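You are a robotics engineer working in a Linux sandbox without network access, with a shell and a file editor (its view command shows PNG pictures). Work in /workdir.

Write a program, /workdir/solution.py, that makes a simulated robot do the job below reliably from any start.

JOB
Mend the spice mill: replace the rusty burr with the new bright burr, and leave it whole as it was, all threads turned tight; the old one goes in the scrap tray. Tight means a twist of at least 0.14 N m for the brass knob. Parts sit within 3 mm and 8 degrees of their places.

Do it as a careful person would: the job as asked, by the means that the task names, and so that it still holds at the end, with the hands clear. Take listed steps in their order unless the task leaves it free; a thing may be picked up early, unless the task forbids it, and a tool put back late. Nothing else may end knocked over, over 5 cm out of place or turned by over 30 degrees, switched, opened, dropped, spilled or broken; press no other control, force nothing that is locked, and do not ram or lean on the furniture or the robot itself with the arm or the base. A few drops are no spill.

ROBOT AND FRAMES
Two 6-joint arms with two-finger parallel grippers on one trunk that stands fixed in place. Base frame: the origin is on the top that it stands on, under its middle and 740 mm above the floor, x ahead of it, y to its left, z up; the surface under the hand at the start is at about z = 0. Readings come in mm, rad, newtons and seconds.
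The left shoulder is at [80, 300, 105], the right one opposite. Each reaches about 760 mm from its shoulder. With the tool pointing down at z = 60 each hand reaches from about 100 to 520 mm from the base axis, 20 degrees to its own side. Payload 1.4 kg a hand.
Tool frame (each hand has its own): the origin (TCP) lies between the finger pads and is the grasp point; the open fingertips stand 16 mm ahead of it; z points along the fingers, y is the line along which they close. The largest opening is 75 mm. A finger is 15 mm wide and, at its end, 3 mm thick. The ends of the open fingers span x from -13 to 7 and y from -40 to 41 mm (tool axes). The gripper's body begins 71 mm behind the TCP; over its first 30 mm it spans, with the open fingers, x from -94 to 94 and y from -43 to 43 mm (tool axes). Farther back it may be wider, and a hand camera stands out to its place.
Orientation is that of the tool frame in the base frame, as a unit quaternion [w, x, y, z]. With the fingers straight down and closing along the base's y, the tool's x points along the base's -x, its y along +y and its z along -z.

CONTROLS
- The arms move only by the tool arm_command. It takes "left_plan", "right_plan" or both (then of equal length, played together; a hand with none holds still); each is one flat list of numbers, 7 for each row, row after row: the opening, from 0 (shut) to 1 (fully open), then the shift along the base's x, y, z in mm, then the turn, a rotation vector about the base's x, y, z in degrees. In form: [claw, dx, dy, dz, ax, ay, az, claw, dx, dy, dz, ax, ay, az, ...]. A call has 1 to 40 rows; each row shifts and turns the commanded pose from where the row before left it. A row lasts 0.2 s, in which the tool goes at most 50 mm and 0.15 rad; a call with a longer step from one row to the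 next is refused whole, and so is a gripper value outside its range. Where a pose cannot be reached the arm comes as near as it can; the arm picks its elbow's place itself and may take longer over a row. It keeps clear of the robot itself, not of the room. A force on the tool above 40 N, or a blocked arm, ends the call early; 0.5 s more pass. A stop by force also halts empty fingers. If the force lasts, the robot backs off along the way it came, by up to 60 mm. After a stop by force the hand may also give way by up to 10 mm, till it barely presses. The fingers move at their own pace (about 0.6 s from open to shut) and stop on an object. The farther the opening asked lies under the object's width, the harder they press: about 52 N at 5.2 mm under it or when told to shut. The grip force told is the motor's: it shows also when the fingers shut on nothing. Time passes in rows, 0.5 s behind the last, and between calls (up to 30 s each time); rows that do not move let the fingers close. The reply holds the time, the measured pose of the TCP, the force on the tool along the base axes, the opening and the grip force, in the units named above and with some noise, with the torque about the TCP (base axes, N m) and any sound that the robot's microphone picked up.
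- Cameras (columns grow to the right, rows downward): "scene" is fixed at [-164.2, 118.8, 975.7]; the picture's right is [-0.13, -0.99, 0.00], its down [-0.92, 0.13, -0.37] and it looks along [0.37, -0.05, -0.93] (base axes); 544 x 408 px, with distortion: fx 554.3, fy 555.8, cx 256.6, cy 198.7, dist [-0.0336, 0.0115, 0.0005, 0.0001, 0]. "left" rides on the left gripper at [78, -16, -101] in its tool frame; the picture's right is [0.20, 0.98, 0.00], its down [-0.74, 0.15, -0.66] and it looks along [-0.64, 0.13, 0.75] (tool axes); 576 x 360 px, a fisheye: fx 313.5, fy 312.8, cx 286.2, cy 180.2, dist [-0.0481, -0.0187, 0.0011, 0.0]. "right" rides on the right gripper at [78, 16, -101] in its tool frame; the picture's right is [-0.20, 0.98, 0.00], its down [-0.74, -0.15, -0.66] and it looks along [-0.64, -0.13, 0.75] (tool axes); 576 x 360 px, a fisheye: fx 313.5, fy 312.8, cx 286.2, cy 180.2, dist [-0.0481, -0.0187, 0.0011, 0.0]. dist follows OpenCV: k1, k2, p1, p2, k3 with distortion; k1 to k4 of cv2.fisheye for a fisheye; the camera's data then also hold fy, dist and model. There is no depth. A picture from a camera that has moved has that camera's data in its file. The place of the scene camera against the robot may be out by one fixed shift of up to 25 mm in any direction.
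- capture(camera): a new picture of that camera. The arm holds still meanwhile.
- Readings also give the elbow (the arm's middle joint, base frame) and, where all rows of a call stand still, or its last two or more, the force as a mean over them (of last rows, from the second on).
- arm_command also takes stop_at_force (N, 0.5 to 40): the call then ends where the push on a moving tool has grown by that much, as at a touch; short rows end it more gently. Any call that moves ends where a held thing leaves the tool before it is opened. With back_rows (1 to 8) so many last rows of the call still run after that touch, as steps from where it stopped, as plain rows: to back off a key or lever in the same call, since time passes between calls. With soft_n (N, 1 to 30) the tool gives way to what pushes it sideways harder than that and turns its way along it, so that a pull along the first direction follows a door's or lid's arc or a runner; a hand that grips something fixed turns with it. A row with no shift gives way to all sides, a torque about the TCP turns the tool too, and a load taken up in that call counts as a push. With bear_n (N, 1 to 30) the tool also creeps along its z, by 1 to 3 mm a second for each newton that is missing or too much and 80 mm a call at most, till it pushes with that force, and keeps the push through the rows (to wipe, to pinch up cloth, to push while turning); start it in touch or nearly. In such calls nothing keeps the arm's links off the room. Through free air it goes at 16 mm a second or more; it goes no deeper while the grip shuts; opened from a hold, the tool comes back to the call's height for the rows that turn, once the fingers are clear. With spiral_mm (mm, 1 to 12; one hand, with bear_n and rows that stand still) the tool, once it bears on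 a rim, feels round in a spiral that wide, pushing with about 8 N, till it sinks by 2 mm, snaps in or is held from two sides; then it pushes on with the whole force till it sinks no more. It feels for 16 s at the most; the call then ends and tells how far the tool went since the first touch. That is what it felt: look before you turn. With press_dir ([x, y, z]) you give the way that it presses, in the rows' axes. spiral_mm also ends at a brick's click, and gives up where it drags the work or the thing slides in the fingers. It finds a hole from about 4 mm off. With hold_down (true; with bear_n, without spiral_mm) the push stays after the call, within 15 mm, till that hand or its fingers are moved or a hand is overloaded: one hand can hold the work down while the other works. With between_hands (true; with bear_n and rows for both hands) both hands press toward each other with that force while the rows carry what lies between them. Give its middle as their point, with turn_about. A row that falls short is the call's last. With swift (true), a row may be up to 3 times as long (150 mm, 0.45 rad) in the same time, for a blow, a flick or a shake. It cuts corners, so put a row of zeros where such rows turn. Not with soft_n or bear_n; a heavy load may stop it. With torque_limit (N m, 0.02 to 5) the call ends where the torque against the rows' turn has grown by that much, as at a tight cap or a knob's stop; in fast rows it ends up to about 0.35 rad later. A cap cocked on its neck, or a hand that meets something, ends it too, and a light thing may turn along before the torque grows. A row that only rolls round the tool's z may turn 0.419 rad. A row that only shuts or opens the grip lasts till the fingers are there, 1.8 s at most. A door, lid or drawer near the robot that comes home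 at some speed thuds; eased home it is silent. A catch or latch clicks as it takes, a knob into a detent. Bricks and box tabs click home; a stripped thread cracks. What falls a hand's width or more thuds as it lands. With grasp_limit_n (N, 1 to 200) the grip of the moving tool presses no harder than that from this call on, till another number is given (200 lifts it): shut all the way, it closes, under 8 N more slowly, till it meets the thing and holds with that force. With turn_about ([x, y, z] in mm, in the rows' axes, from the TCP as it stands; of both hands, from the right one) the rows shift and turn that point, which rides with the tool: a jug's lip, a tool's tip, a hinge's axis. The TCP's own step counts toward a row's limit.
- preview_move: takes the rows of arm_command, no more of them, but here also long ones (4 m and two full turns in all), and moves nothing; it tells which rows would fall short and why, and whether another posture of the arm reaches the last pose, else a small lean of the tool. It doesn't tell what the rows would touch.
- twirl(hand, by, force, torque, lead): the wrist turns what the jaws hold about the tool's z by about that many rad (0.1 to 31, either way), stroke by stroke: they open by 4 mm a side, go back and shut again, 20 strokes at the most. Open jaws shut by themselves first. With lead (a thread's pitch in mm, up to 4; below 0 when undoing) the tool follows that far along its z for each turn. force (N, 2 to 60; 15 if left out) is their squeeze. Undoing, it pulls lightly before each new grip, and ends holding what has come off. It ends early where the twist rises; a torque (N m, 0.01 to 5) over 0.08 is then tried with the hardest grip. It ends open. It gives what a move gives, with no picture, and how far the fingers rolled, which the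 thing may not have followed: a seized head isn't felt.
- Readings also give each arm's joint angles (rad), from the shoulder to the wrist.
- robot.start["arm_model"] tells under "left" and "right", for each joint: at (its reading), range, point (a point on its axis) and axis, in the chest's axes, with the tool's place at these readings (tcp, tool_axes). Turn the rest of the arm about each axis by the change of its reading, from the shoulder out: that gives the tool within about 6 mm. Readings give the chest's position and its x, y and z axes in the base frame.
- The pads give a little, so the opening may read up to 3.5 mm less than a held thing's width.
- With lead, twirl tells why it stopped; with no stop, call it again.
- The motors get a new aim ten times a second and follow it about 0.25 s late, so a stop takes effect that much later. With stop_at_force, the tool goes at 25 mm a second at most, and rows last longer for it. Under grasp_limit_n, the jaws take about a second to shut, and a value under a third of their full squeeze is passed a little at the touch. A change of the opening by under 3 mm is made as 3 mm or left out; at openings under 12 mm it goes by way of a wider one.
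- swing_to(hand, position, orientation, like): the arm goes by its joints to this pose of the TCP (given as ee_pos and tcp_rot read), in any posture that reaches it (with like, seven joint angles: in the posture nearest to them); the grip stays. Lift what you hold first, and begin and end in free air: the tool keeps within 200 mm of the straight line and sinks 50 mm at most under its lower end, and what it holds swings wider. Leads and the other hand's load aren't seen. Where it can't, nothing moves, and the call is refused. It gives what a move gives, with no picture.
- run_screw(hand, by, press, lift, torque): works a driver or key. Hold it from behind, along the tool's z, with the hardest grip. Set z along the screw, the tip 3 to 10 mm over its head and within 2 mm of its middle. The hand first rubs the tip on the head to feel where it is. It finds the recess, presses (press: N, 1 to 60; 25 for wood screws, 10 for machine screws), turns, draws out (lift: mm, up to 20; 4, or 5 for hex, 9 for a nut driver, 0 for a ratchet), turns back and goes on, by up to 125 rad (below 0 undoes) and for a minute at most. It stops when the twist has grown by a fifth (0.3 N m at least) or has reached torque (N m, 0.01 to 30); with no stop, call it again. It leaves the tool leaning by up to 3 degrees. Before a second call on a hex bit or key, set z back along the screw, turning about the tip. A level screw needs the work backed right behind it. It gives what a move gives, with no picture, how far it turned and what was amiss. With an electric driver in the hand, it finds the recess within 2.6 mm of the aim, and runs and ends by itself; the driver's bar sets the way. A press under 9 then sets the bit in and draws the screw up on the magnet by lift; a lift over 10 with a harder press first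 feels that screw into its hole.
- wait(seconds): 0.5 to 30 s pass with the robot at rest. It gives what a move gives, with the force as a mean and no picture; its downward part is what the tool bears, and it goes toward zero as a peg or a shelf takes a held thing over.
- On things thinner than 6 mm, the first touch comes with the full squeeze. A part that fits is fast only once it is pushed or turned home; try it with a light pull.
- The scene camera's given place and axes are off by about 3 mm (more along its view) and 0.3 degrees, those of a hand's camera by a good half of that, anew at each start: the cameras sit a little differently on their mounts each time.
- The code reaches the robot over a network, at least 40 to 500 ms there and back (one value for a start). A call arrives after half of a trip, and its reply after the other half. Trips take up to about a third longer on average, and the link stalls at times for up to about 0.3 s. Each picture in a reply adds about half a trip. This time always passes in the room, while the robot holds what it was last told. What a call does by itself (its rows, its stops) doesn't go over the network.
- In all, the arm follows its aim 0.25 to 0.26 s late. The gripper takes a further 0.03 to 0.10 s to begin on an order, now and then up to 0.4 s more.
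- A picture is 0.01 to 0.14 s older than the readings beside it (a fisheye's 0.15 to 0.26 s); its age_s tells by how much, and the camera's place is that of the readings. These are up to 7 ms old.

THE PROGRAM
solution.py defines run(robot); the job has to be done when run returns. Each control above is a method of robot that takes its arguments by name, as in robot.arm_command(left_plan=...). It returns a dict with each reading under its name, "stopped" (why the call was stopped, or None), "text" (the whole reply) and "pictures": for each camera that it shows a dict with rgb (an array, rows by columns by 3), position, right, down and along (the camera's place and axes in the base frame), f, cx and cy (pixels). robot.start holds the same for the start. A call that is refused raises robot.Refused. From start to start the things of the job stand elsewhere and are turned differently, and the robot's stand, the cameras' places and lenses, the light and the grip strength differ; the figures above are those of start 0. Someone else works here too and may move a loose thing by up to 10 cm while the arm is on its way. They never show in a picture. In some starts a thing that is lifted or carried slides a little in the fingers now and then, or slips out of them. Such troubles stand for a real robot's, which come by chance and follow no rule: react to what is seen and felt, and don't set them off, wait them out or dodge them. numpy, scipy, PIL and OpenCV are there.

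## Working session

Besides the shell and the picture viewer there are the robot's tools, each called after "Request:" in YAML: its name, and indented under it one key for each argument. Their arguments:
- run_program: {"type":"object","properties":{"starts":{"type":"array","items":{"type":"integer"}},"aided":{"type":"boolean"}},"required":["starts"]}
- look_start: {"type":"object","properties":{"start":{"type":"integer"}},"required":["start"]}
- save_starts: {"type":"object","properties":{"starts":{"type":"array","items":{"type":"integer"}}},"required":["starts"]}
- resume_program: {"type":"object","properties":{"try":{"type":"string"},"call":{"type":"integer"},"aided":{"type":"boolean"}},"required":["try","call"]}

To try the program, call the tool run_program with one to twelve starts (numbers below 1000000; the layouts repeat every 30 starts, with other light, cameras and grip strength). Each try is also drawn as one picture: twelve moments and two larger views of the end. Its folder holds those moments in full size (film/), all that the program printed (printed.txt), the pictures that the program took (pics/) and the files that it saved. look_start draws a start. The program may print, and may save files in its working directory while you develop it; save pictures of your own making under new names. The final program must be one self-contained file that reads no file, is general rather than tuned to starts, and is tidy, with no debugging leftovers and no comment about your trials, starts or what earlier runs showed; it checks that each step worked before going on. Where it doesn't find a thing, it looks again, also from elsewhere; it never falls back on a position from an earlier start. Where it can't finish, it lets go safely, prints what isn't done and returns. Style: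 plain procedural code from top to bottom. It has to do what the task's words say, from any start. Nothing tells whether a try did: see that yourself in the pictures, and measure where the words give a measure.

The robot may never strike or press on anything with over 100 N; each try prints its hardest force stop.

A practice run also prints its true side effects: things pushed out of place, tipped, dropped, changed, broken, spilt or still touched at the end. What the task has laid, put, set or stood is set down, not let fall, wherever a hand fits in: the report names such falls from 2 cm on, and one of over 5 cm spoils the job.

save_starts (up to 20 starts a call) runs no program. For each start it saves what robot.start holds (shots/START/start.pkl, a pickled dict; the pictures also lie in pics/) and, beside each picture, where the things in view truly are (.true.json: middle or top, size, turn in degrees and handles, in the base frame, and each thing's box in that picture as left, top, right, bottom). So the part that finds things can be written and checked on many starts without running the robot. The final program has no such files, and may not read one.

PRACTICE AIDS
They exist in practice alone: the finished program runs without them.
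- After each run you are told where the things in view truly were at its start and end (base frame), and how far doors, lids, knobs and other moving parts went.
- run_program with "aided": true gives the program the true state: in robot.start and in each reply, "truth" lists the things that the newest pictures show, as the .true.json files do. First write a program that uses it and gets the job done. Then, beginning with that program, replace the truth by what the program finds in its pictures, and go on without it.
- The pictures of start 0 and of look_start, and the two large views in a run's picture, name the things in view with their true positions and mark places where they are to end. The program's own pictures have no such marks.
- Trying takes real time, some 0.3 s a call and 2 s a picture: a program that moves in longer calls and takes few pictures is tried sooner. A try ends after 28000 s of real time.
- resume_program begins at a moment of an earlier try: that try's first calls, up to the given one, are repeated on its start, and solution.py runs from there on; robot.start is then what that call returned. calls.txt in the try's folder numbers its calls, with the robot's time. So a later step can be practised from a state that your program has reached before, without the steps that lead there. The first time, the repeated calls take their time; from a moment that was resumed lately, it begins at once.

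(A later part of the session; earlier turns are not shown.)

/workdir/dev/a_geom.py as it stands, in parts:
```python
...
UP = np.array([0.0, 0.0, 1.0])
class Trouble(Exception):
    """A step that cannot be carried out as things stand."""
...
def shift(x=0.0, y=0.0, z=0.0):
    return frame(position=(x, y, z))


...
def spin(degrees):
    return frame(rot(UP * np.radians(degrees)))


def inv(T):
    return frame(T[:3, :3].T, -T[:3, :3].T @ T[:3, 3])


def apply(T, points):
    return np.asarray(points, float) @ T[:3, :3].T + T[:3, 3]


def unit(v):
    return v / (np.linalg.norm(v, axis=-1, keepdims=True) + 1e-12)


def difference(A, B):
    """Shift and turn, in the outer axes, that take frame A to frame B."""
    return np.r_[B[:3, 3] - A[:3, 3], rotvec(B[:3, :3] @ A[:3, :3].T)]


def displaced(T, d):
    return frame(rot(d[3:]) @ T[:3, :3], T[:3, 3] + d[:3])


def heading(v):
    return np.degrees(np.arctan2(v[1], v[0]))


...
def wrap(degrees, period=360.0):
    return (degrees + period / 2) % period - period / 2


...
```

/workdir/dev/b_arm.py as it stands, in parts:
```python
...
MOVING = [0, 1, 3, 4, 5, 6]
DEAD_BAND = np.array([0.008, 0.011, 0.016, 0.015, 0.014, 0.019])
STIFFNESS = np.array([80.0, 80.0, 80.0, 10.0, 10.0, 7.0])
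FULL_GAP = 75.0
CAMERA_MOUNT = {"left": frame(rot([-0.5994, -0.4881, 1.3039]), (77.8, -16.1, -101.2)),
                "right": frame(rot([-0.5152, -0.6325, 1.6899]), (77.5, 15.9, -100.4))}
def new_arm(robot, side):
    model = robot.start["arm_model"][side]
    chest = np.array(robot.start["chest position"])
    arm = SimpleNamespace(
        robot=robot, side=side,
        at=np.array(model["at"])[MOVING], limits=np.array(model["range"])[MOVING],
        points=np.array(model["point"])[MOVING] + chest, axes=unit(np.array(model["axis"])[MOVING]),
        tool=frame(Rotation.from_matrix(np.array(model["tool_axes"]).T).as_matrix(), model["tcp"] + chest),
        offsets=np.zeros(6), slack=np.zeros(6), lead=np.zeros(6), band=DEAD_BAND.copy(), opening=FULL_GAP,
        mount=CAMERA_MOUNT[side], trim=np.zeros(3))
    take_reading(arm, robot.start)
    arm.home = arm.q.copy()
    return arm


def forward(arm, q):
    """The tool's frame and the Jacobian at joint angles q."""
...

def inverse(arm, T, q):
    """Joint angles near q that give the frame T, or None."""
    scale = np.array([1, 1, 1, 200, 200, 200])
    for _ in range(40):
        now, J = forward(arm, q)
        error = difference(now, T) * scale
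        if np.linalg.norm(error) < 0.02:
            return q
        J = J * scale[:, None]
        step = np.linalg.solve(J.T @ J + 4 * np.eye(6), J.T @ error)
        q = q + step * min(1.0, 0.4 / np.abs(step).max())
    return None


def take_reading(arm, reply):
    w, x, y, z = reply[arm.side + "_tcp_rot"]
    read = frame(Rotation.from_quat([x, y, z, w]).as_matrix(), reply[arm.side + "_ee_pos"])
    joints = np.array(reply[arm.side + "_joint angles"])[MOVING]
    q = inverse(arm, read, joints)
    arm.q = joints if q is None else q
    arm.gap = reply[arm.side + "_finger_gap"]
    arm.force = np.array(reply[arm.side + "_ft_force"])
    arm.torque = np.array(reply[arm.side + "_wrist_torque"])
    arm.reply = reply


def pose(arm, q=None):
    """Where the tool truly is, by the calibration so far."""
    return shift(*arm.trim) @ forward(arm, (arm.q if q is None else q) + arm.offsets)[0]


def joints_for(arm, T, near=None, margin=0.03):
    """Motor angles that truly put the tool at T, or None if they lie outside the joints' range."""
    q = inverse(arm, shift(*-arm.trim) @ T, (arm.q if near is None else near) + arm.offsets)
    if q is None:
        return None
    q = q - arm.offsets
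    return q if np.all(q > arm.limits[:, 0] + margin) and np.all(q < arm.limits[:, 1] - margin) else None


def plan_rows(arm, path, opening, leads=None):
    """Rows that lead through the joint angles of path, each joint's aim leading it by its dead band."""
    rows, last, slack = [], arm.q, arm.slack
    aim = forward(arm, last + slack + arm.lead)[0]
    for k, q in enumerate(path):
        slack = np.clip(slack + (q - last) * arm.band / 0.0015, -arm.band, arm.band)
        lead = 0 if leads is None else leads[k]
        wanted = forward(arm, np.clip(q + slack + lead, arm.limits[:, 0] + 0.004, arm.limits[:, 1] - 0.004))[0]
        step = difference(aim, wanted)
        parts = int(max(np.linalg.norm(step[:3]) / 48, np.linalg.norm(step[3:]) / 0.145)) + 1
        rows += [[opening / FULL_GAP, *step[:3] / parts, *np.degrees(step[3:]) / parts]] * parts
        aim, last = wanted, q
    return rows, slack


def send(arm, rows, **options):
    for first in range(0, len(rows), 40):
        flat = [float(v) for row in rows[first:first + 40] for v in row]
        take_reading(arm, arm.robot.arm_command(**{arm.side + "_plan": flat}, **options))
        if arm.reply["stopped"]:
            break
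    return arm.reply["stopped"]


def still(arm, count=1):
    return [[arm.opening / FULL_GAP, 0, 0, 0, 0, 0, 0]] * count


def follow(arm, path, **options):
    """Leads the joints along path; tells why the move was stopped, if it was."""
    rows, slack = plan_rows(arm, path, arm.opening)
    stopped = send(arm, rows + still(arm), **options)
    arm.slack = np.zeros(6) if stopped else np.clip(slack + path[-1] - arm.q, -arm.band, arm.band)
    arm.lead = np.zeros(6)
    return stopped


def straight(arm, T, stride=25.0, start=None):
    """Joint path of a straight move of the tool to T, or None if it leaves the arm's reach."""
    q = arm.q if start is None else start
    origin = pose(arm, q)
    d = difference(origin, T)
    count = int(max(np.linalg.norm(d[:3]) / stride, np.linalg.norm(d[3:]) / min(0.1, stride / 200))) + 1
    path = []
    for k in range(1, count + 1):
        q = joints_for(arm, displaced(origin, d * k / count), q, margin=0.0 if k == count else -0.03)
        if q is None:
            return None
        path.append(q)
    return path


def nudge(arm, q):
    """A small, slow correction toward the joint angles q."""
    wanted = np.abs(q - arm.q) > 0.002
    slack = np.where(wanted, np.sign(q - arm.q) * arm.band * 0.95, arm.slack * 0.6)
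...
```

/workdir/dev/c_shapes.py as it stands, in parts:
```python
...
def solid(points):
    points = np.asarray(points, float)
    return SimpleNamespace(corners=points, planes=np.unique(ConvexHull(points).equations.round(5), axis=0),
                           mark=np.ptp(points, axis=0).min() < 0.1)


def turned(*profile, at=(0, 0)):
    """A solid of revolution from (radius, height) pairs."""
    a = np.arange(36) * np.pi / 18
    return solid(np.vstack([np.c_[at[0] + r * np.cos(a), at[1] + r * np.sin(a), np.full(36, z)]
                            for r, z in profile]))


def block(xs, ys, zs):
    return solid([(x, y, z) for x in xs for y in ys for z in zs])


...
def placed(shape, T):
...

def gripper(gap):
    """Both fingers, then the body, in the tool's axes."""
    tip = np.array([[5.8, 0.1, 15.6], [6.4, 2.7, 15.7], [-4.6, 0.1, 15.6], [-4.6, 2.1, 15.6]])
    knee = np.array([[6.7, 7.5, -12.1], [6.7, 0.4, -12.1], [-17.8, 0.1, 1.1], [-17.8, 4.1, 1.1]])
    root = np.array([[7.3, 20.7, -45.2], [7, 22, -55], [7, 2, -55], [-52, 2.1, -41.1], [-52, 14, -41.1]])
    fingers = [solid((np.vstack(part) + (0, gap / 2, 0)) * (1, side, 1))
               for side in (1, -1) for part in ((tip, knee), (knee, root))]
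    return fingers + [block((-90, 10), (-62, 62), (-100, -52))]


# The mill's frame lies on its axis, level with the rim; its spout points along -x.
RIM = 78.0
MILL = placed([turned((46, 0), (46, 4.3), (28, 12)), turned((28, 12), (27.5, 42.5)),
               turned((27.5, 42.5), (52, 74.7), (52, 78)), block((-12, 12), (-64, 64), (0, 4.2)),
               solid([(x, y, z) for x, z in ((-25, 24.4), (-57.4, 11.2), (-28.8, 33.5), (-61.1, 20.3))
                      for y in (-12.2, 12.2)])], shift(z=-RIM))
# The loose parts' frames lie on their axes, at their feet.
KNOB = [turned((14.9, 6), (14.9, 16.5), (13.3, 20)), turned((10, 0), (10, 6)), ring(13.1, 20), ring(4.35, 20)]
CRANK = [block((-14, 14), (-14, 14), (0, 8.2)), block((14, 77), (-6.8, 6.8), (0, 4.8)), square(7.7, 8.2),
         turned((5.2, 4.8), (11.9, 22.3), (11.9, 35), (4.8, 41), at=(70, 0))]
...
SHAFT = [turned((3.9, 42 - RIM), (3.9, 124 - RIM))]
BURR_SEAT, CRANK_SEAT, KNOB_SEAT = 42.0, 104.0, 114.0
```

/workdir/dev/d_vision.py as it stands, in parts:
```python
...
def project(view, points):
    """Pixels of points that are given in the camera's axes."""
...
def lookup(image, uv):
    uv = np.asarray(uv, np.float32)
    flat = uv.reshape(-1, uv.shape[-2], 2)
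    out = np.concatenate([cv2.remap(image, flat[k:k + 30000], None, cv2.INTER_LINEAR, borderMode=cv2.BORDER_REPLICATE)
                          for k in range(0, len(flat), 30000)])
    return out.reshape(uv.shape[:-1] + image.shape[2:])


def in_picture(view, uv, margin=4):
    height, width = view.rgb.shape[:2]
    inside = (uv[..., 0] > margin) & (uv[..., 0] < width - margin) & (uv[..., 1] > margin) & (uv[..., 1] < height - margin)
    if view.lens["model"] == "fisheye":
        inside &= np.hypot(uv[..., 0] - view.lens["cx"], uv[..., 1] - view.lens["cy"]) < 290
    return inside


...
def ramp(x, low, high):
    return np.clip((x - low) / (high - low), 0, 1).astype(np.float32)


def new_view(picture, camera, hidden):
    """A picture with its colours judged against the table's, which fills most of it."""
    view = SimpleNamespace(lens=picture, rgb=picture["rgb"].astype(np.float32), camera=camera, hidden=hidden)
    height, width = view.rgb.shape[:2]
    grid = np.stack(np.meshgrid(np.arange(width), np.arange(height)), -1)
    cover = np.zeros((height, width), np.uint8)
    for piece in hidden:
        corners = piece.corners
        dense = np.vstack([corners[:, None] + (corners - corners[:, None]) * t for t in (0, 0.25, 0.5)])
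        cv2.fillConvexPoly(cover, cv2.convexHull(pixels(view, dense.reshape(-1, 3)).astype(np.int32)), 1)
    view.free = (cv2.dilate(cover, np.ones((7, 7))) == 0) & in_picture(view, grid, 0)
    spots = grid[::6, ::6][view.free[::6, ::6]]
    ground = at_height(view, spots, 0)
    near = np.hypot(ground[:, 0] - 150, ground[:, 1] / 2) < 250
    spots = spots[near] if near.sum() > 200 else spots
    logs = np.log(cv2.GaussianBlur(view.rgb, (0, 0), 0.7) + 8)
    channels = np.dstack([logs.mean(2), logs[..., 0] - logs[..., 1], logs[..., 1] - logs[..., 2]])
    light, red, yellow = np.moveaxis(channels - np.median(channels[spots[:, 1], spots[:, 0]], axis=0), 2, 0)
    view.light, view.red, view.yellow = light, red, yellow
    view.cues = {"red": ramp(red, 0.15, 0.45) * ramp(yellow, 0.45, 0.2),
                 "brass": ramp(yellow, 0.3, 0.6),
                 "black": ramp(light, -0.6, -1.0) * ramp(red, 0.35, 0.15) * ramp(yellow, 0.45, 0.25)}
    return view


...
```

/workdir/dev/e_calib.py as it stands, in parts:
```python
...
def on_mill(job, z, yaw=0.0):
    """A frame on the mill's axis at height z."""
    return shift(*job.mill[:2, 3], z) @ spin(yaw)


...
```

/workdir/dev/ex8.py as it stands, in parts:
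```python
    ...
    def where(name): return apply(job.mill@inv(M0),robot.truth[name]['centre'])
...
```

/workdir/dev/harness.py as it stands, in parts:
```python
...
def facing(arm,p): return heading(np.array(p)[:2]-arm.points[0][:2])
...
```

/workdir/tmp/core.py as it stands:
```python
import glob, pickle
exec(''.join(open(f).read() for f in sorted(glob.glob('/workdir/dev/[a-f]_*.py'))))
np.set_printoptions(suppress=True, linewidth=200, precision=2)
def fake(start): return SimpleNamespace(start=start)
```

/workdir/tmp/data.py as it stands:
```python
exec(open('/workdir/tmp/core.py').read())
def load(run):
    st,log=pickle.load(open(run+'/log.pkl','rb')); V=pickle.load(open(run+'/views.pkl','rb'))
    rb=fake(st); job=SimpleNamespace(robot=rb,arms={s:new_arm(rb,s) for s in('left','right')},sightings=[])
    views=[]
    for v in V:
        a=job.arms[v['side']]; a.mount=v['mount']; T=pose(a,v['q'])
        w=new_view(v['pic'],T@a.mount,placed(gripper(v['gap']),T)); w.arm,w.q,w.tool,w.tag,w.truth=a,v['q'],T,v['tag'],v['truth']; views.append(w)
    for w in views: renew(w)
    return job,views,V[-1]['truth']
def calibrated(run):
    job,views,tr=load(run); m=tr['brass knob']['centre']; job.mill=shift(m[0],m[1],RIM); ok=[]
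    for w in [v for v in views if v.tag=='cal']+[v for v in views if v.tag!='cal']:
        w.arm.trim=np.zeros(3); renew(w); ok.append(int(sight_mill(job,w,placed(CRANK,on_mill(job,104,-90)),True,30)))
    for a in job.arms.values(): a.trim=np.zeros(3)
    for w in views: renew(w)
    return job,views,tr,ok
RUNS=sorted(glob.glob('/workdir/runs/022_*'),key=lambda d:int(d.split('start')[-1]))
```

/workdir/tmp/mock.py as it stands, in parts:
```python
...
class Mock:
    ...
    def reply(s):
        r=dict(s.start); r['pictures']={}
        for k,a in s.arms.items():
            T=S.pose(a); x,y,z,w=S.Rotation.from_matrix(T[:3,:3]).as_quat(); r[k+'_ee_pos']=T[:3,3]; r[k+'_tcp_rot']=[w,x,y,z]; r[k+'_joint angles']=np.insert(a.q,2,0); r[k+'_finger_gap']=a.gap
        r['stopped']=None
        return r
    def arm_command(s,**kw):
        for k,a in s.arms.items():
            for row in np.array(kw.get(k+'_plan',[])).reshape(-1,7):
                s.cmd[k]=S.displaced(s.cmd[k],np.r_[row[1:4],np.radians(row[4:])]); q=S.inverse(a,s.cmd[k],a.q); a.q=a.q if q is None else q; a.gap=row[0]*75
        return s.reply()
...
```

View /workdir/tmp/m.png

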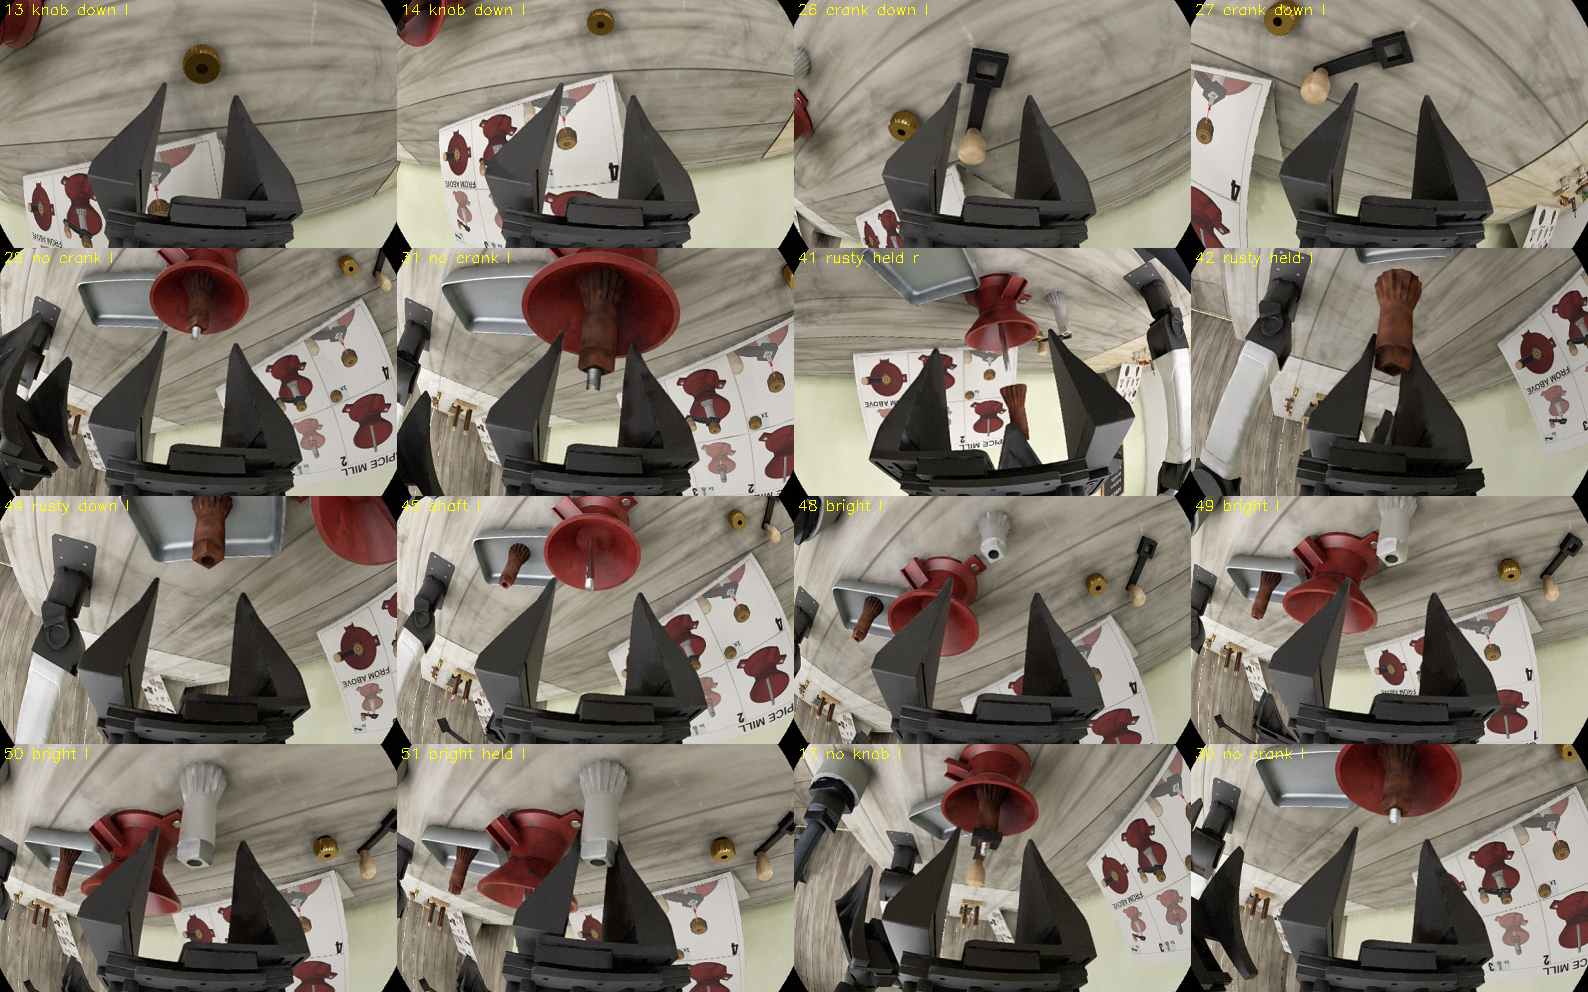

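```bash
cd /workdir; python3 - <<'E'
s=open('dev/c_shapes.py').read()
s=s.replace('''    return fingers + [block((-90, 10), (-62, 62), (-100, -52))]
''','''    return fingers + [block((-90, 10), (-62, 62), (-100, -52))]


def hand_points(gap):
    """Points all over the hand, in the tool's axes: fingers, palm, wrist and camera."""
    webs = [solid([(x, side * (gap / 2 + y), z) for x, z in ((8, -57), (8, -42), (-50, -35), (-95, -57))
                   for y in (0, 30)]) for side in (1, -1)]
    return scatter(gripper(gap)[:4] + webs + [block((-95, 9), (-44, 44), (-100, -57)),
                                             block((-85, 0), (-45, 45), (-215, -100)),
                                             block((64, 100), (-32, 32), (-126, -88))])
''')
s=s.replace('''def gripper(gap):''','''def scatter(shape):
    """Points on and in a shape's pieces."""
    corners = [piece.corners if len(piece.corners) <= 8 else piece.corners[::6] for piece in shape if not piece.mark]
    points = [(c[:, None] + (c - c[:, None]) * t).reshape(-1, 3) for c in corners for t in (0.25, 0.5)]
    return np.unique(np.vstack(points).round(1), axis=0)


def gripper(gap):''')
s=s.replace('''BURR_SEAT,''','''TRAY = [block((-65, 65), (-50, 50), (0, 4)), block((-65, 65), (-50, -45), (0, 25)), block((-65, 65), (45, 50), (0, 25)),
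        block((-65, -60), (-50, 50), (0, 25)), block((60, 65), (-50, 50), (0, 25))]
TRUNK = [turned((52, 0), (52, 40), (36, 110)), turned((24, 110), (24, 600))] + [
    piece for y in (300, -300) for piece in (block((22, 98), (y - 102, y + 102), (0, 12)), turned((52, 12), (52, 140), at=(60, y)))]
BURR_SEAT,''')
open('dev/c_shapes.py','w').write(s)
s=open('dev/d_vision.py').read()
a=s.index('    cover = np.zeros((height, width), np.uint8)'); b=s.index('    spots = grid[::6')
s=s[:a]+'    view.free = ~cover(view, hidden) & in_picture(view, grid, 0)\n'+s[b:]
s=s.replace('''def new_view(''','''def cover(view, pieces):
    """The pixels that pieces take up, with a narrow border."""
    mask = np.zeros(view.rgb.shape[:2], np.uint8)
    for piece in pieces:
        points = apply(inv(view.camera), scatter([piece])) if not piece.mark else np.zeros((0, 3))
        points = points[unit(points)[:, 2] > 0.3]
        if len(points) > 2:
            cv2.fillConvexPoly(mask, cv2.convexHull(project(view, points).astype(np.int32)), 1)
    return cv2.dilate(mask, np.ones((7, 7))) > 0


def new_view(''')
s=s.replace('''"brass": ramp(yellow, 0.3, 0.6),''','''"brass": ramp(yellow, 0.3, 0.6),
                 "rust": ramp(red, 0.2, 0.35) * ramp(yellow, 0.08, 0.18) * ramp(yellow, 0.65, 0.5),
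                 "wood": ramp(yellow, 0.05, 0.12) * ramp(red, 0.02, 0.06) * ramp(light, -0.4, -0.1),''')
open('dev/d_vision.py','w').write(s)
E
cat > tmp/det.py <<'E'
AREA = ((-40, 440), (-380, 440))

def level_map(view, z, step, known=(), reach=480):
    """The level z of the work area as a grid: its points, their pixels, and which of them the picture shows."""
    x, y = np.meshgrid(np.arange(*AREA[0], step), np.arange(*AREA[1], step))
    points = np.dstack([x, y, np.full(x.shape, z)])
    seen = apply(inv(view.camera), points)
    uv = project(view, seen)
    free = (view.free & ~cover(view, known)).astype(np.float32)
    near = np.linalg.norm(seen, axis=2)
    return points, uv, (lookup(free, uv) > 0.99) & in_picture(view, uv) & (seen[..., 2] > 0.4 * near) & (near < reach)

def moved(image, dx, dy):
    return np.roll(image, (-int(round(dy)), -int(round(dx))), (0, 1))

def spot_bore(view, known):
    points, uv, shown = level_map(view, 72, 1, known, 420)
    light = lookup(view.light, uv)
    around = [(6.2 * np.cos(a), 6.2 * np.sin(a)) for a in np.arange(12) * np.pi / 6]
    rim = np.min([moved(light, *d) for d in around], axis=0)
    tint = cv2.blur(lookup(np.maximum(view.red, np.abs(view.yellow)), uv), (13, 13))
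    wide = cv2.blur((light > 0.22).astype(np.float32), (45, 45))
    score = (np.minimum(rim, 0.3) - cv2.blur(light, (5, 5))) * (tint < 0.2) * shown * (rim > -0.45)
    k = np.unravel_index(np.argmax(score), score.shape)
    return score[k], points[k], rim[k], tint[k], wide[k]

def spot_tray(view, known):
    points, uv, shown = level_map(view, 24, 2, known)
    light = lookup(view.light, uv)
    gx, gy = (cv2.Sobel(light, cv2.CV_32F, *order, scale=1 / 8) for order in ((1, 0), (0, 1)))
    solid_shown = cv2.erode(shown.astype(np.uint8), np.ones((3, 3)))
    grey = (ramp(lookup(view.yellow, uv), 0.0, -0.05) * ramp(light, 0.35, 0.2) * ramp(light, -1.0, -0.8) * ramp(lookup(view.red, uv), 0.1, 0.05)) * shown
    grey = cv2.blur(grey, (41, 41))
    best = (0, None)
    for yaw in range(0, 180, 4):
        c, s = np.cos(np.radians(yaw)), np.sin(np.radians(yaw))
        sides = []
        for (ax, ay), out, half in (((c, s), 32, 20), ((-s, c), 24.5, 28)):
            across, along = np.abs(gx * ax + gy * ay), np.abs(gy * ax - gx * ay)
            edge = cv2.dilate(ramp(across - along, 0.01, 0.07) * solid_shown, np.ones((3, 3)))
            line = np.mean([moved(edge, -ay * t, ax * t) for t in np.linspace(-half, half, 13)], axis=0)
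            sides += [moved(line, ax * out * side, ay * out * side) for side in (1, -1)]
        score = np.prod(np.array(sides) + 0.1, axis=0) ** 0.25 * (0.6+0.4*ramp(grey,0.1,0.5))
        k = np.unravel_index(np.argmax(score), score.shape)
        if score[k] > best[0]:
            best = (score[k], points[k], yaw, grey[k])
    return best
E
cat > tmp/t6.py <<'E'
exec(open('/workdir/tmp/data.py').read()); exec(open('tmp/det.py').read())
import time
D=pickle.load(open('/tmp/cal.pkl','rb')); B=[];Tr=[]; t0=time.time()
for run,(job,views,tr) in D.items():
    known=placed(MILL,job.mill)+placed(KNOB,on_mill(job,114))+placed(CRANK,on_mill(job,104,-90))+TRUNK
    for v in views:
        s,p,rim,tint,wide=spot_bore(v,TRUNK); e=np.linalg.norm(p[:2]-tr['bright burr']['centre'][:2]); B.append((run[-7:],v.tag+v.arm.side[0],s,e,rim,tint,wide,*p[:2]))
        r=spot_tray(v,known)
        if r[1] is not None: Tr.append((run[-7:],v.tag+v.arm.side[0],r[0],np.linalg.norm(r[1][:2]-tr['scrap tray']['centre'][:2]),wrap(r[2]-tr['scrap tray']['yaw'],180),r[3],*r[1][:2]))
print(time.time()-t0)
for name,L in(('bore',B),('tray',Tr)):
    print(name,'true',np.sort([b[2] for b in L if b[3]<25])); print('false')
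    for b in sorted([b for b in L if b[3]>=25],key=lambda b:-b[2])[:10]: print(b[:2],np.array(b[2:]))
    print('true stats',np.percentile([b[3:6 if name=='tray' else 7] for b in L if b[3]<25],[0,10,50,90,100],axis=0).T)
    print({r:round(max([b[2] for b in L if b[3]<25 and b[0]==r]+[0]),2) for r in set(b[0] for b in L)})
E
python3 tmp/t6.py 2>&1 | sed 's/np.float[0-9]*//g'
```

```text
63.80102896690369
bore true [0.08 0.1  0.17 0.24 0.37 0.37 0.39 0.43 0.49 0.57 0.63 0.63 0.64 0.66 0.67 0.71 0.72 0.76 0.81 0.84 0.86 0.87 0.92 0.94 0.94 0.94 0.97 0.98 0.99 1.   1.02 1.03 1.03 1.05 1.06 1.08 1.08 1.12 1.13
 1.15 1.17 1.18 1.18 1.21 1.22 1.23 1.25 1.28 1.29 1.3  1.33 1.33 1.37 1.37 1.38 1.4  1.4  1.4  1.41 1.42 1.42 1.44 1.47 1.48 1.48 1.51 1.56 1.56 1.57 1.58 1.58 1.59 1.61 1.61 1.62 1.64 1.64 1.66
 1.68 1.69 1.78 1.78 1.83 1.87 1.92 1.97 1.98 1.98 1.99 2.04 2.04 2.1  2.18 2.19]
false
('start10', 's2r') [  0.38 421.97  -0.27   0.14   0.57 388.   -69.  ]
('start15', 's1l') [  0.38 270.98  -0.34   0.16   0.48 439.   185.  ]
('start15', 's2r') [  0.31 143.62  -0.43   0.19   0.58 389.   -62.  ]
('start20', 'calr') [   0.25  425.51   -0.35    0.09    0.05  218.   -175.  ]
('start20', 'call') [  0.24 192.6    0.23   0.15   0.71 375.    58.  ]
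('start15', 'calr') [  0.23 240.58  -0.43   0.17   0.86 438.   142.  ]
('start15', 's2l') [  0.23 259.93   0.18   0.16   0.75 427.   181.  ]
('start10', 'calr') [  0.22 330.61  -0.25   0.11   0.06 190.     2.  ]
('start10', 's2l') [  0.22 169.96  -0.27   0.19   0.21 158.   182.  ]
('start26', 's4r') [   0.21  260.19   -0.38    0.09    0.04  240.   -235.  ]
true stats [[ 1.    2.24  7.   14.12 18.68]
 [-0.35 -0.04  0.16  0.43  0.61]
 [ 0.01  0.02  0.05  0.09  0.12]
 [ 0.    0.01  0.08  0.52  0.76]]
{'_start0': (2.19), 'start25': (2.04), 'start26': (1.61), '_start2': (2.1), 'start10': (2.04), 'start20': (1.87), 'start15': (1.78), '_start5': (1.78), '_start8': (1.99), '_start1': (2.18)}
tray true [0.31 0.36 0.36 0.37 0.38 0.4  0.42 0.45 0.46 0.47 0.48 0.49 0.5  0.52 0.54 0.55 0.6  0.61 0.62 0.63 0.63 0.64 0.64 0.64 0.64 0.64 0.65 0.65 0.67 0.67 0.68 0.68 0.68 0.69 0.71 0.71 0.72 0.73 0.74
 0.74 0.76 0.77 0.78 0.78 0.78 0.79 0.81 0.81 0.81 0.81 0.83 0.84 0.84 0.84 0.84 0.85 0.86 0.87 0.88 0.88 0.88 0.88 0.88 0.89 0.91 0.91 0.92 0.95 0.99 1.   1.   1.   1.01 1.01 1.01 1.02 1.04 1.04
 1.05 1.05 1.06 1.08 1.08 1.09 1.1  1.1  1.1  1.1  1.1  1.1  1.1  1.1  1.1  1.1  1.1 ]
false
('_start2', 's7r') [   0.99   30.15    4.      0.98  258.   -140.  ]
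('_start0', 's4r') [  0.97  26.    -2.     0.69 168.   -82.  ]
('_start0', 's0r') [  0.93  29.53  -2.     0.89 172.   -84.  ]
('start25', 's2r') [  0.92  28.6   -4.     0.37 184.   -64.  ]
('start25', 'call') [  0.92  25.5    4.     0.84 178.   -18.  ]
('_start2', 's3r') [   0.91   27.51    0.      0.41  246.   -136.  ]
('start10', 's5l') [  0.72  36.06   2.     0.98 178.   -36.  ]
('_start1', 's4r') [   0.7    34.41   -6.      0.31  296.   -180.  ]
('start10', 's6l') [  0.69  26.91 -90.     0.48 208.   -50.  ]
('start25', 'call') [   0.68   98.88   68.      0.58  214.   -128.  ]
true stats [[  0.     2.96   8.25  20.95  24.04]
 [-90.    -4.     0.     6.    86.  ]
 [  0.03   0.25   0.59   0.92   0.97]]
{'_start0': (1.01), 'start25': (1.1), 'start26': (1.09), '_start2': (0.91), 'start10': (1.1), 'start20': (1.01), 'start15': (1.1), '_start5': (0.85), '_start8': (1.1), '_start1': (1.1)}
```

```bash
cd /workdir; cat >> tmp/det.py <<'E'

def spot_tray(view, known):
    points, uv, shown = level_map(view, 24, 2, known)
    light = lookup(view.light, uv)
    gx, gy = (cv2.Sobel(light, cv2.CV_32F, *order, scale=1 / 8) for order in ((1, 0), (0, 1)))
    shown = cv2.erode(shown.astype(np.uint8), np.ones((3, 3)))
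    grey = (ramp(lookup(view.yellow, uv), 0.0, -0.05) * ramp(light, 0.35, 0.2) * ramp(light, -1.0, -0.8) * ramp(lookup(view.red, uv), 0.1, 0.05)) * shown
    grey = cv2.blur(grey, (41, 41))
    best = (0, None)
    for yaw in range(0, 180, 4):
        score = 0.6+0.4*ramp(grey,0.1,0.5)
        for quarter in range(4):
            out, half = ((30.5, 20), (23, 28))[quarter % 2]
            ax, ay = spin(yaw + 90 * quarter)[:2, 0]
            edge = cv2.dilate(ramp(gx * ax + gy * ay - np.abs(gy * ax - gx * ay), 0.01, 0.07) * shown, np.ones((3, 3)))
            line = np.mean([moved(edge, ax * out - ay * t, ay * out + ax * t) for t in np.linspace(-half, half, 13)], axis=0)
            score = score * (line + 0.1) ** 0.25
        k = np.unravel_index(np.argmax(score), score.shape)
        if score[k] > best[0]:
            best = (score[k], points[k], yaw, grey[k])
    return best
E
cat > tmp/t6.py <<'E'
exec(open('/workdir/tmp/data.py').read()); exec(open('tmp/det.py').read())
D=pickle.load(open('/tmp/cal.pkl','rb')); Tr=[]
for run,(job,views,tr) in D.items():
    known=placed(MILL,job.mill)+placed(KNOB,on_mill(job,114))+placed(CRANK,on_mill(job,104,-90))+TRUNK
    off=job.mill[:2,3]-tr['brass knob']['centre'][:2]
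    for v in views:
        r=spot_tray(v,known); c=np.array(tr['scrap tray']['centre']); d=v.camera[:3,3]-c
        if r[1] is not None: Tr.append((run[-7:],v.tag+v.arm.side[0],r[0],np.linalg.norm(r[1][:2]-c[:2]-off),wrap(r[2]-tr['scrap tray']['yaw'],180),r[3],np.degrees(np.arcsin(unit(d)[2])),np.linalg.norm(d)))
for lo,hi in((1,2),(.9,1),(.8,.9),(.7,.8),(.6,.7),(.5,.6)):
    print(lo,[(round(b[3]),int(b[4]),int(b[6])) for b in Tr if lo<=b[2]<hi])
E
python3 tmp/t6.py 2>&1 | sed 's/np.float[0-9]*//g'
```

```text
1 [(7, -2, 37), (11, 2, 41)]
0.9 [(2, -2, 60), (5, 2, 50), (10, 2, 40), (6, 2, 49), (7, 2, 39), (4, -1, 50)]
0.8 [(22, -90, 40), (10, 2, 46), (4, 2, 58), (5, -4, 54), (9, -2, 39), (6, -2, 42), (3, -2, 45), (4, 2, 47), (1, -2, 48), (5, 2, 49), (6, 2, 47), (3, -1, 50), (8, -4, 39), (9, -4, 35), (5, 0, 43), (4, -4, 52), (12, -88, 42), (11, 2, 49), (5, 2, 50)]
0.7 [(6, 0, 42), (2, -4, 42), (13, -6, 47), (20, -2, 47), (11, -6, 48), (9, -6, 49), (1, 2, 57), (2, 2, 62), (2, 3, 69), (28, -8, 42), (10, -88, 42), (9, -4, 62), (5, 2, 62)]
0.6 [(22, -86, 45), (8, 2, 43), (3, -2, 38), (3, -2, 39), (20, -90, 47), (3, -2, 60), (13, 0, 54), (1, 0, 43), (5, 0, 49), (15, 8, 44), (3, 0, 62), (22, -90, 34), (4, 2, 42), (23, 2, 44), (3, -1, 48), (3, 4, 45), (6, -4, 41), (14, -2, 53), (10, 2, 65), (4, 2, 57), (16, 6, 41)]
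0.5 [(347, -14, 34), (17, 10, 45), (11, 14, 62), (20, 6, 47), (2, -2, 44), (3, -2, 45), (31, 0, 42), (19, -90, 34), (2, 2, 48), (12, -2, 64), (15, -2, 35), (14, 2, 32), (27, -86, 42), (3, 2, 34), (4, -2, 62), (4, -2, 66), (25, 83, 49), (2, -5, 61), (24, -80, 32), (34, 0, 34), (24, -4, 41), (11, 0, 54), (18, 8, 41), (18, 2, 50), (5, 2, 46), (7, 2, 35)]
```

```bash
cd /workdir; grep -E "stroke|tight" runs/020_start4/dbg.txt | sed -E 's/p=.*F=/F=/' | cut -c1-150 | sed -n '1,3p;9,26p'; cp -r dev dev_old
python3 - <<'E'
s=open('dev/b_arm.py').read()
a=s.index('def inverse('); b=s.index('def take_reading')
s=s[:a]+'''def inverse(arm, T, q, low=-np.inf, high=np.inf):
    """Joint angles from q on that give the frame T, and by how much (mm, degrees) they miss it.

    Where a joint meets its limit, the tool's place is kept and its orientation gives way.
    """
    scale = np.array([1, 1, 1, 25, 25, 25])
    for _ in range(40):
        now, J = forward(arm, q)
        error = difference(now, T)
        J = J * scale[:, None]
        for _ in range(2):
            step = np.linalg.solve(J.T @ J + 4 * np.eye(6), J.T @ (error * scale))
            J[:, ((q <= low) & (step < 0)) | ((q >= high) & (step > 0))] = 0
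        if np.abs(step).max() < 1e-4:
            break
        q = np.clip(q + step * min(1.0, 0.4 / np.abs(step).max()), low, high)
    return q, np.linalg.norm(error[:3]), np.degrees(np.linalg.norm(error[3:]))


'''+s[b:]
s=s.replace('''    joints = np.array(reply[arm.side + "_joint angles"])[MOVING]
    q = inverse(arm, read, joints)
    arm.q = joints if q is None else q
''','''    arm.q = inverse(arm, read, np.array(reply[arm.side + "_joint angles"])[MOVING])[0]
''')
s=s.replace('''    arm.force = np.array(reply[arm.side + "_ft_force"])
    arm.torque = np.array(reply[arm.side + "_wrist_torque"])
''','''    arm.twist = reply[arm.side + "_wrist_torque"][2]
''')
s=s.replace('''mount=CAMERA_MOUNT[side], trim=np.zeros(3))
    take_reading(arm, robot.start)
    arm.home = arm.q.copy()
''','''mount=CAMERA_MOUNT[side], trim=np.zeros(3), load=None, resting=False)
    take_reading(arm, robot.start)
''').replace(" band=DEAD_BAND.copy(),","").replace("arm.band","DEAD_BAND")
a=s.index('def joints_for('); b=s.index('def plan_rows')
s=s[:a]+'''def facing(arm, point):
    return heading(point[:2] - arm.points[0][:2])


def distance(arm, point):
    return np.linalg.norm(point[:2] - arm.points[0][:2])


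def joints_for(arm, T, near=None, give=0.5):
    """Motor angles that truly put the tool at T, leaning by at most give degrees, or None."""
    if near is None:
        near = np.array([np.radians(facing(arm, T[:3, 3])) * arm.axes[0][2], 0.0, 1.8, 1.2, 1.57, 0.0])
    low, high = (arm.limits + (0.025, -0.025)).T + arm.offsets
    q, off, lean = inverse(arm, shift(*-arm.trim) @ T, near + arm.offsets, low, high)
    return q - arm.offsets if off < 3 and lean < give else None


'''+s[b:]
a=s.index('def send(')
s=s[:a]+'''def send(arm, rows, **options):
    """Plays rows; tells why they were stopped, if they were. A load that has left the fingers is given up."""
    for first in range(0, len(rows), 40):
        flat = [float(v) for row in rows[first:first + 40] for v in row]
        take_reading(arm, arm.robot.arm_command(**{arm.side + "_plan": flat}, **options))
        stopped, load = arm.reply["stopped"], arm.load
        if stopped:
            arm.slack, arm.lead = np.zeros(6), np.zeros(6)
        if load and arm.gap < load.width - 8:
            load.T, load.last_seen, arm.load = None, pose(arm)[:3, 3], None
            raise Trouble(f"the {load.name} slipped out of the fingers")
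        if stopped:
            return stopped
    return None


def still(arm, count=1):
    return [[arm.opening / FULL_GAP, 0, 0, 0, 0, 0, 0]] * count


def follow(arm, path, **options):
    """Leads the joints along path through free air; tells why the move was stopped, if it was."""
    rows, slack = plan_rows(arm, path, arm.opening)
    stopped = send(arm, rows + still(arm), **options)
    if not stopped:
        arm.slack, arm.lead = np.clip(slack + path[-1] - arm.q, -DEAD_BAND, DEAD_BAND), np.zeros(6)
    return stopped


def trace(arm, frames, start=None, give=8.0):
    """Joint path through frames, or None if it leaves the arm's reach."""
    path = [arm.q if start is None else start]
    for T in frames:
        path.append(joints_for(arm, T, path[-1], give))
        if path[-1] is None:
            return None
    return path[1:]


def between(A, B, stride=25.0):
    """Frames on the straight way from A to B."""
    d = difference(A, B)
    count = int(max(np.linalg.norm(d[:3]) / stride, np.linalg.norm(d[3:]) / min(0.1, stride / 200))) + 1
    return [displaced(A, d * k / count) for k in range(1, count + 1)]


def within_reach(arm, path):
    if path is None:
        raise Trouble(f"a place is out of the {arm.side} arm's reach")
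    return path


def nudge(arm, q):
    """A small, slow correction toward the joint angles q."""
    wanted = np.abs(q - arm.q) > 0.002
    slack = np.where(wanted, np.sign(q - arm.q) * DEAD_BAND * 0.95, arm.slack * 0.6)
    goal = arm.q + wanted * (q - arm.q) * 0.9
    step = difference(forward(arm, arm.q + arm.slack + arm.lead)[0], forward(arm, goal + slack)[0])
    send(arm, [[arm.opening / FULL_GAP, *step[:3] * part, *np.degrees(step[3:]) * part]
               for part in (0.44, 0.31, 0.19, 0.06)] + still(arm))
    arm.slack, arm.lead = np.clip(slack + goal - arm.q, -DEAD_BAND, DEAD_BAND), np.zeros(6)


def move(arm, T, within=None, stride=25.0, give=8.0):
    """Straight move through free air; within (mm) asks for corrections till the tool is that near."""
    before = np.inf
    for attempt in range(6):
        path = within_reach(arm, trace(arm, between(pose(arm), T, stride), give=give))
        error = difference(pose(arm), pose(arm, path[-1]))
        size = max(np.linalg.norm(error[:3]), 80 * np.linalg.norm(error[3:]))
        if (attempt and within is None) or (within and size < within + 0.1 * attempt) or size > max(2.0, 0.8 * before):
            return
        if size < 8:
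            nudge(arm, path[-1])
        elif follow(arm, path):
            raise Trouble(f"the {arm.side} arm was stopped on its way")
        before = size


def push(arm, stages, **options):
    """Leads the tool through stages, (frame, force, rows), while it bears on what it touches with that force."""
    frames, forces, before, last = [], [], pose(arm), np.zeros(3)
    for T, force, count in stages:
        for part in np.arange(1, count + 1) / count:
            frames.append(displaced(before, difference(before, T) * part))
            forces.append(last + (force - last) * part)
        before, last = T, force
    path = within_reach(arm, trace(arm, frames))
    fading = np.maximum(1 - np.arange(1, len(path) + 1) / stages[0][2], 0)
    leads = [forward(arm, q)[1][:3].T @ force / 1000 / STIFFNESS + arm.lead * rest
             for q, force, rest in zip(path, forces, fading)]
    rows, slack = plan_rows(arm, path, arm.opening, leads)
    stopped = send(arm, rows + still(arm), **options)
    if not stopped:
        arm.slack, arm.lead = slack, leads[-1] + path[-1] - arm.q
    return stopped


def relax(arm):
    """Stops bearing on whatever the tool touches."""
    push(arm, [(pose(arm), 0 * UP, 2)])


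def set_opening(arm, opening, **options):
    arm.opening = opening
    send(arm, still(arm, 3), **options)


'''
open('dev/b_arm.py','w').write(s)
E
```

```text
#74 stroke [   1.21    0.34  121.81 -146.8 ] t=504.0 F=[ 3.  -4.8  3.4] T=[-0.05 -0.05  0.12] gap=29.1 g=13.6 stop=None
#80 stroke [   0.27   -0.27  121.48 -146.8 ] t=525.8 F=[ 0.8 -4.   3. ] T=[-0.23 -0.2   0.1 ] gap=28.8 g=10.8 stop=None
#86 stroke [  -0.71   -0.83  121.18 -146.4 ] t=543.6 F=[ 1.6 -2.8  2.6] T=[-0.25 -0.23  0.1 ] gap=29.1 g=11.8 stop=None
#128 stroke [  -2.08   -1.89  116.06 -146.5 ] t=671.5 F=[ 0.3 -4.2  2.4] T=[-0.2  -0.17  0.07] gap=28.8 g=10.4 stop=None
#136 stroke [  -1.26   -1.36  116.78 -146.9 ] t=698.4 F=[ 1.9 -3.8  2.9] T=[-0.14 -0.09  0.08] gap=29.1 g=12.1 stop=None
#143 stroke [  -1.94   -1.62  115.94 -140.2 ] t=721.3 F=[-0.6  3.4  0.3] T=[ 0.07  0.06 -0.11] gap=29.1 g=11.2 stop=stopped in row 26 (left hand): the
#150 tight 3 j7 52.3 t=734.5 F=[-0.9 -4.6 -0.3] T=[ 0.5  -0.11  0.24] gap=28.8 g=57.9 stop=None
#151 tight 6 j7 49.8 t=736.2 F=[-0.2 -2.6  0. ] T=[ 0.59 -0.05  0.3 ] gap=28.8 g=57.5 stop=None
#152 tight 9 j7 47.2 t=737.8 F=[-1.8 -2.7  0. ] T=[ 0.68 -0.02  0.31] gap=28.8 g=58.4 stop=None
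#154 tight 12 j7 44.7 t=739.6 F=[-2.1 -2.2 -0.5] T=[0.65 0.08 0.35] gap=29.1 g=58.2 stop=None
#155 tight 15 j7 42.6 t=741.3 F=[-3.4  1.8 -0.9] T=[ 0.53 -0.04  0.5 ] gap=29.1 g=57.9 stop=None
#156 tight 18 j7 41.1 t=742.9 F=[-5.3  1.4 -0.5] T=[0.41 0.   0.72] gap=29.1 g=58.3 stop=None
#158 tight 21 j7 38.0 t=744.8 F=[-4.4  1.7  0. ] T=[0.49 0.01 0.66] gap=29.1 g=58.5 stop=None
#159 tight 24 j7 34.6 t=746.4 F=[-3.6  1.  -0.4] T=[0.48 0.02 0.53] gap=29.1 g=57.3 stop=None
#160 tight 27 j7 31.2 t=748.0 F=[-3.   2.8  0. ] T=[ 0.37 -0.05  0.4 ] gap=29.1 g=58.1 stop=None
#162 tight 30 j7 27.2 t=749.9 F=[-4.   2.3 -0.3] T=[ 0.41 -0.09  0.22] gap=28.6 g=56.9 stop=None
#163 tight 33 j7 25.6 t=751.5 F=[-3.5  1.5  0.6] T=[ 0.46 -0.1   0.37] gap=28.6 g=56.0 stop=None
#164 tight 36 j7 23.7 t=753.2 F=[-3.4  2.9 -0.4] T=[ 0.43 -0.14  0.6 ] gap=28.6 g=56.1 stop=None
#166 tight 39 j7 22.5 t=755.0 F=[-4.2  2.5 -0.6] T=[ 0.43 -0.12  0.79] gap=28.6 g=55.1 stop=None
#167 tight 42 j7 20.8 t=756.7 F=[-3.8  1.7  0.7] T=[ 0.38 -0.15  0.91] gap=28.6 g=56.9 stop=None
#168 tight 45 j7 17.7 t=758.3 F=[-4.6  1.4 -1. ] T=[ 0.38 -0.18  0.85] gap=28.8 g=58.2 stop=None
```

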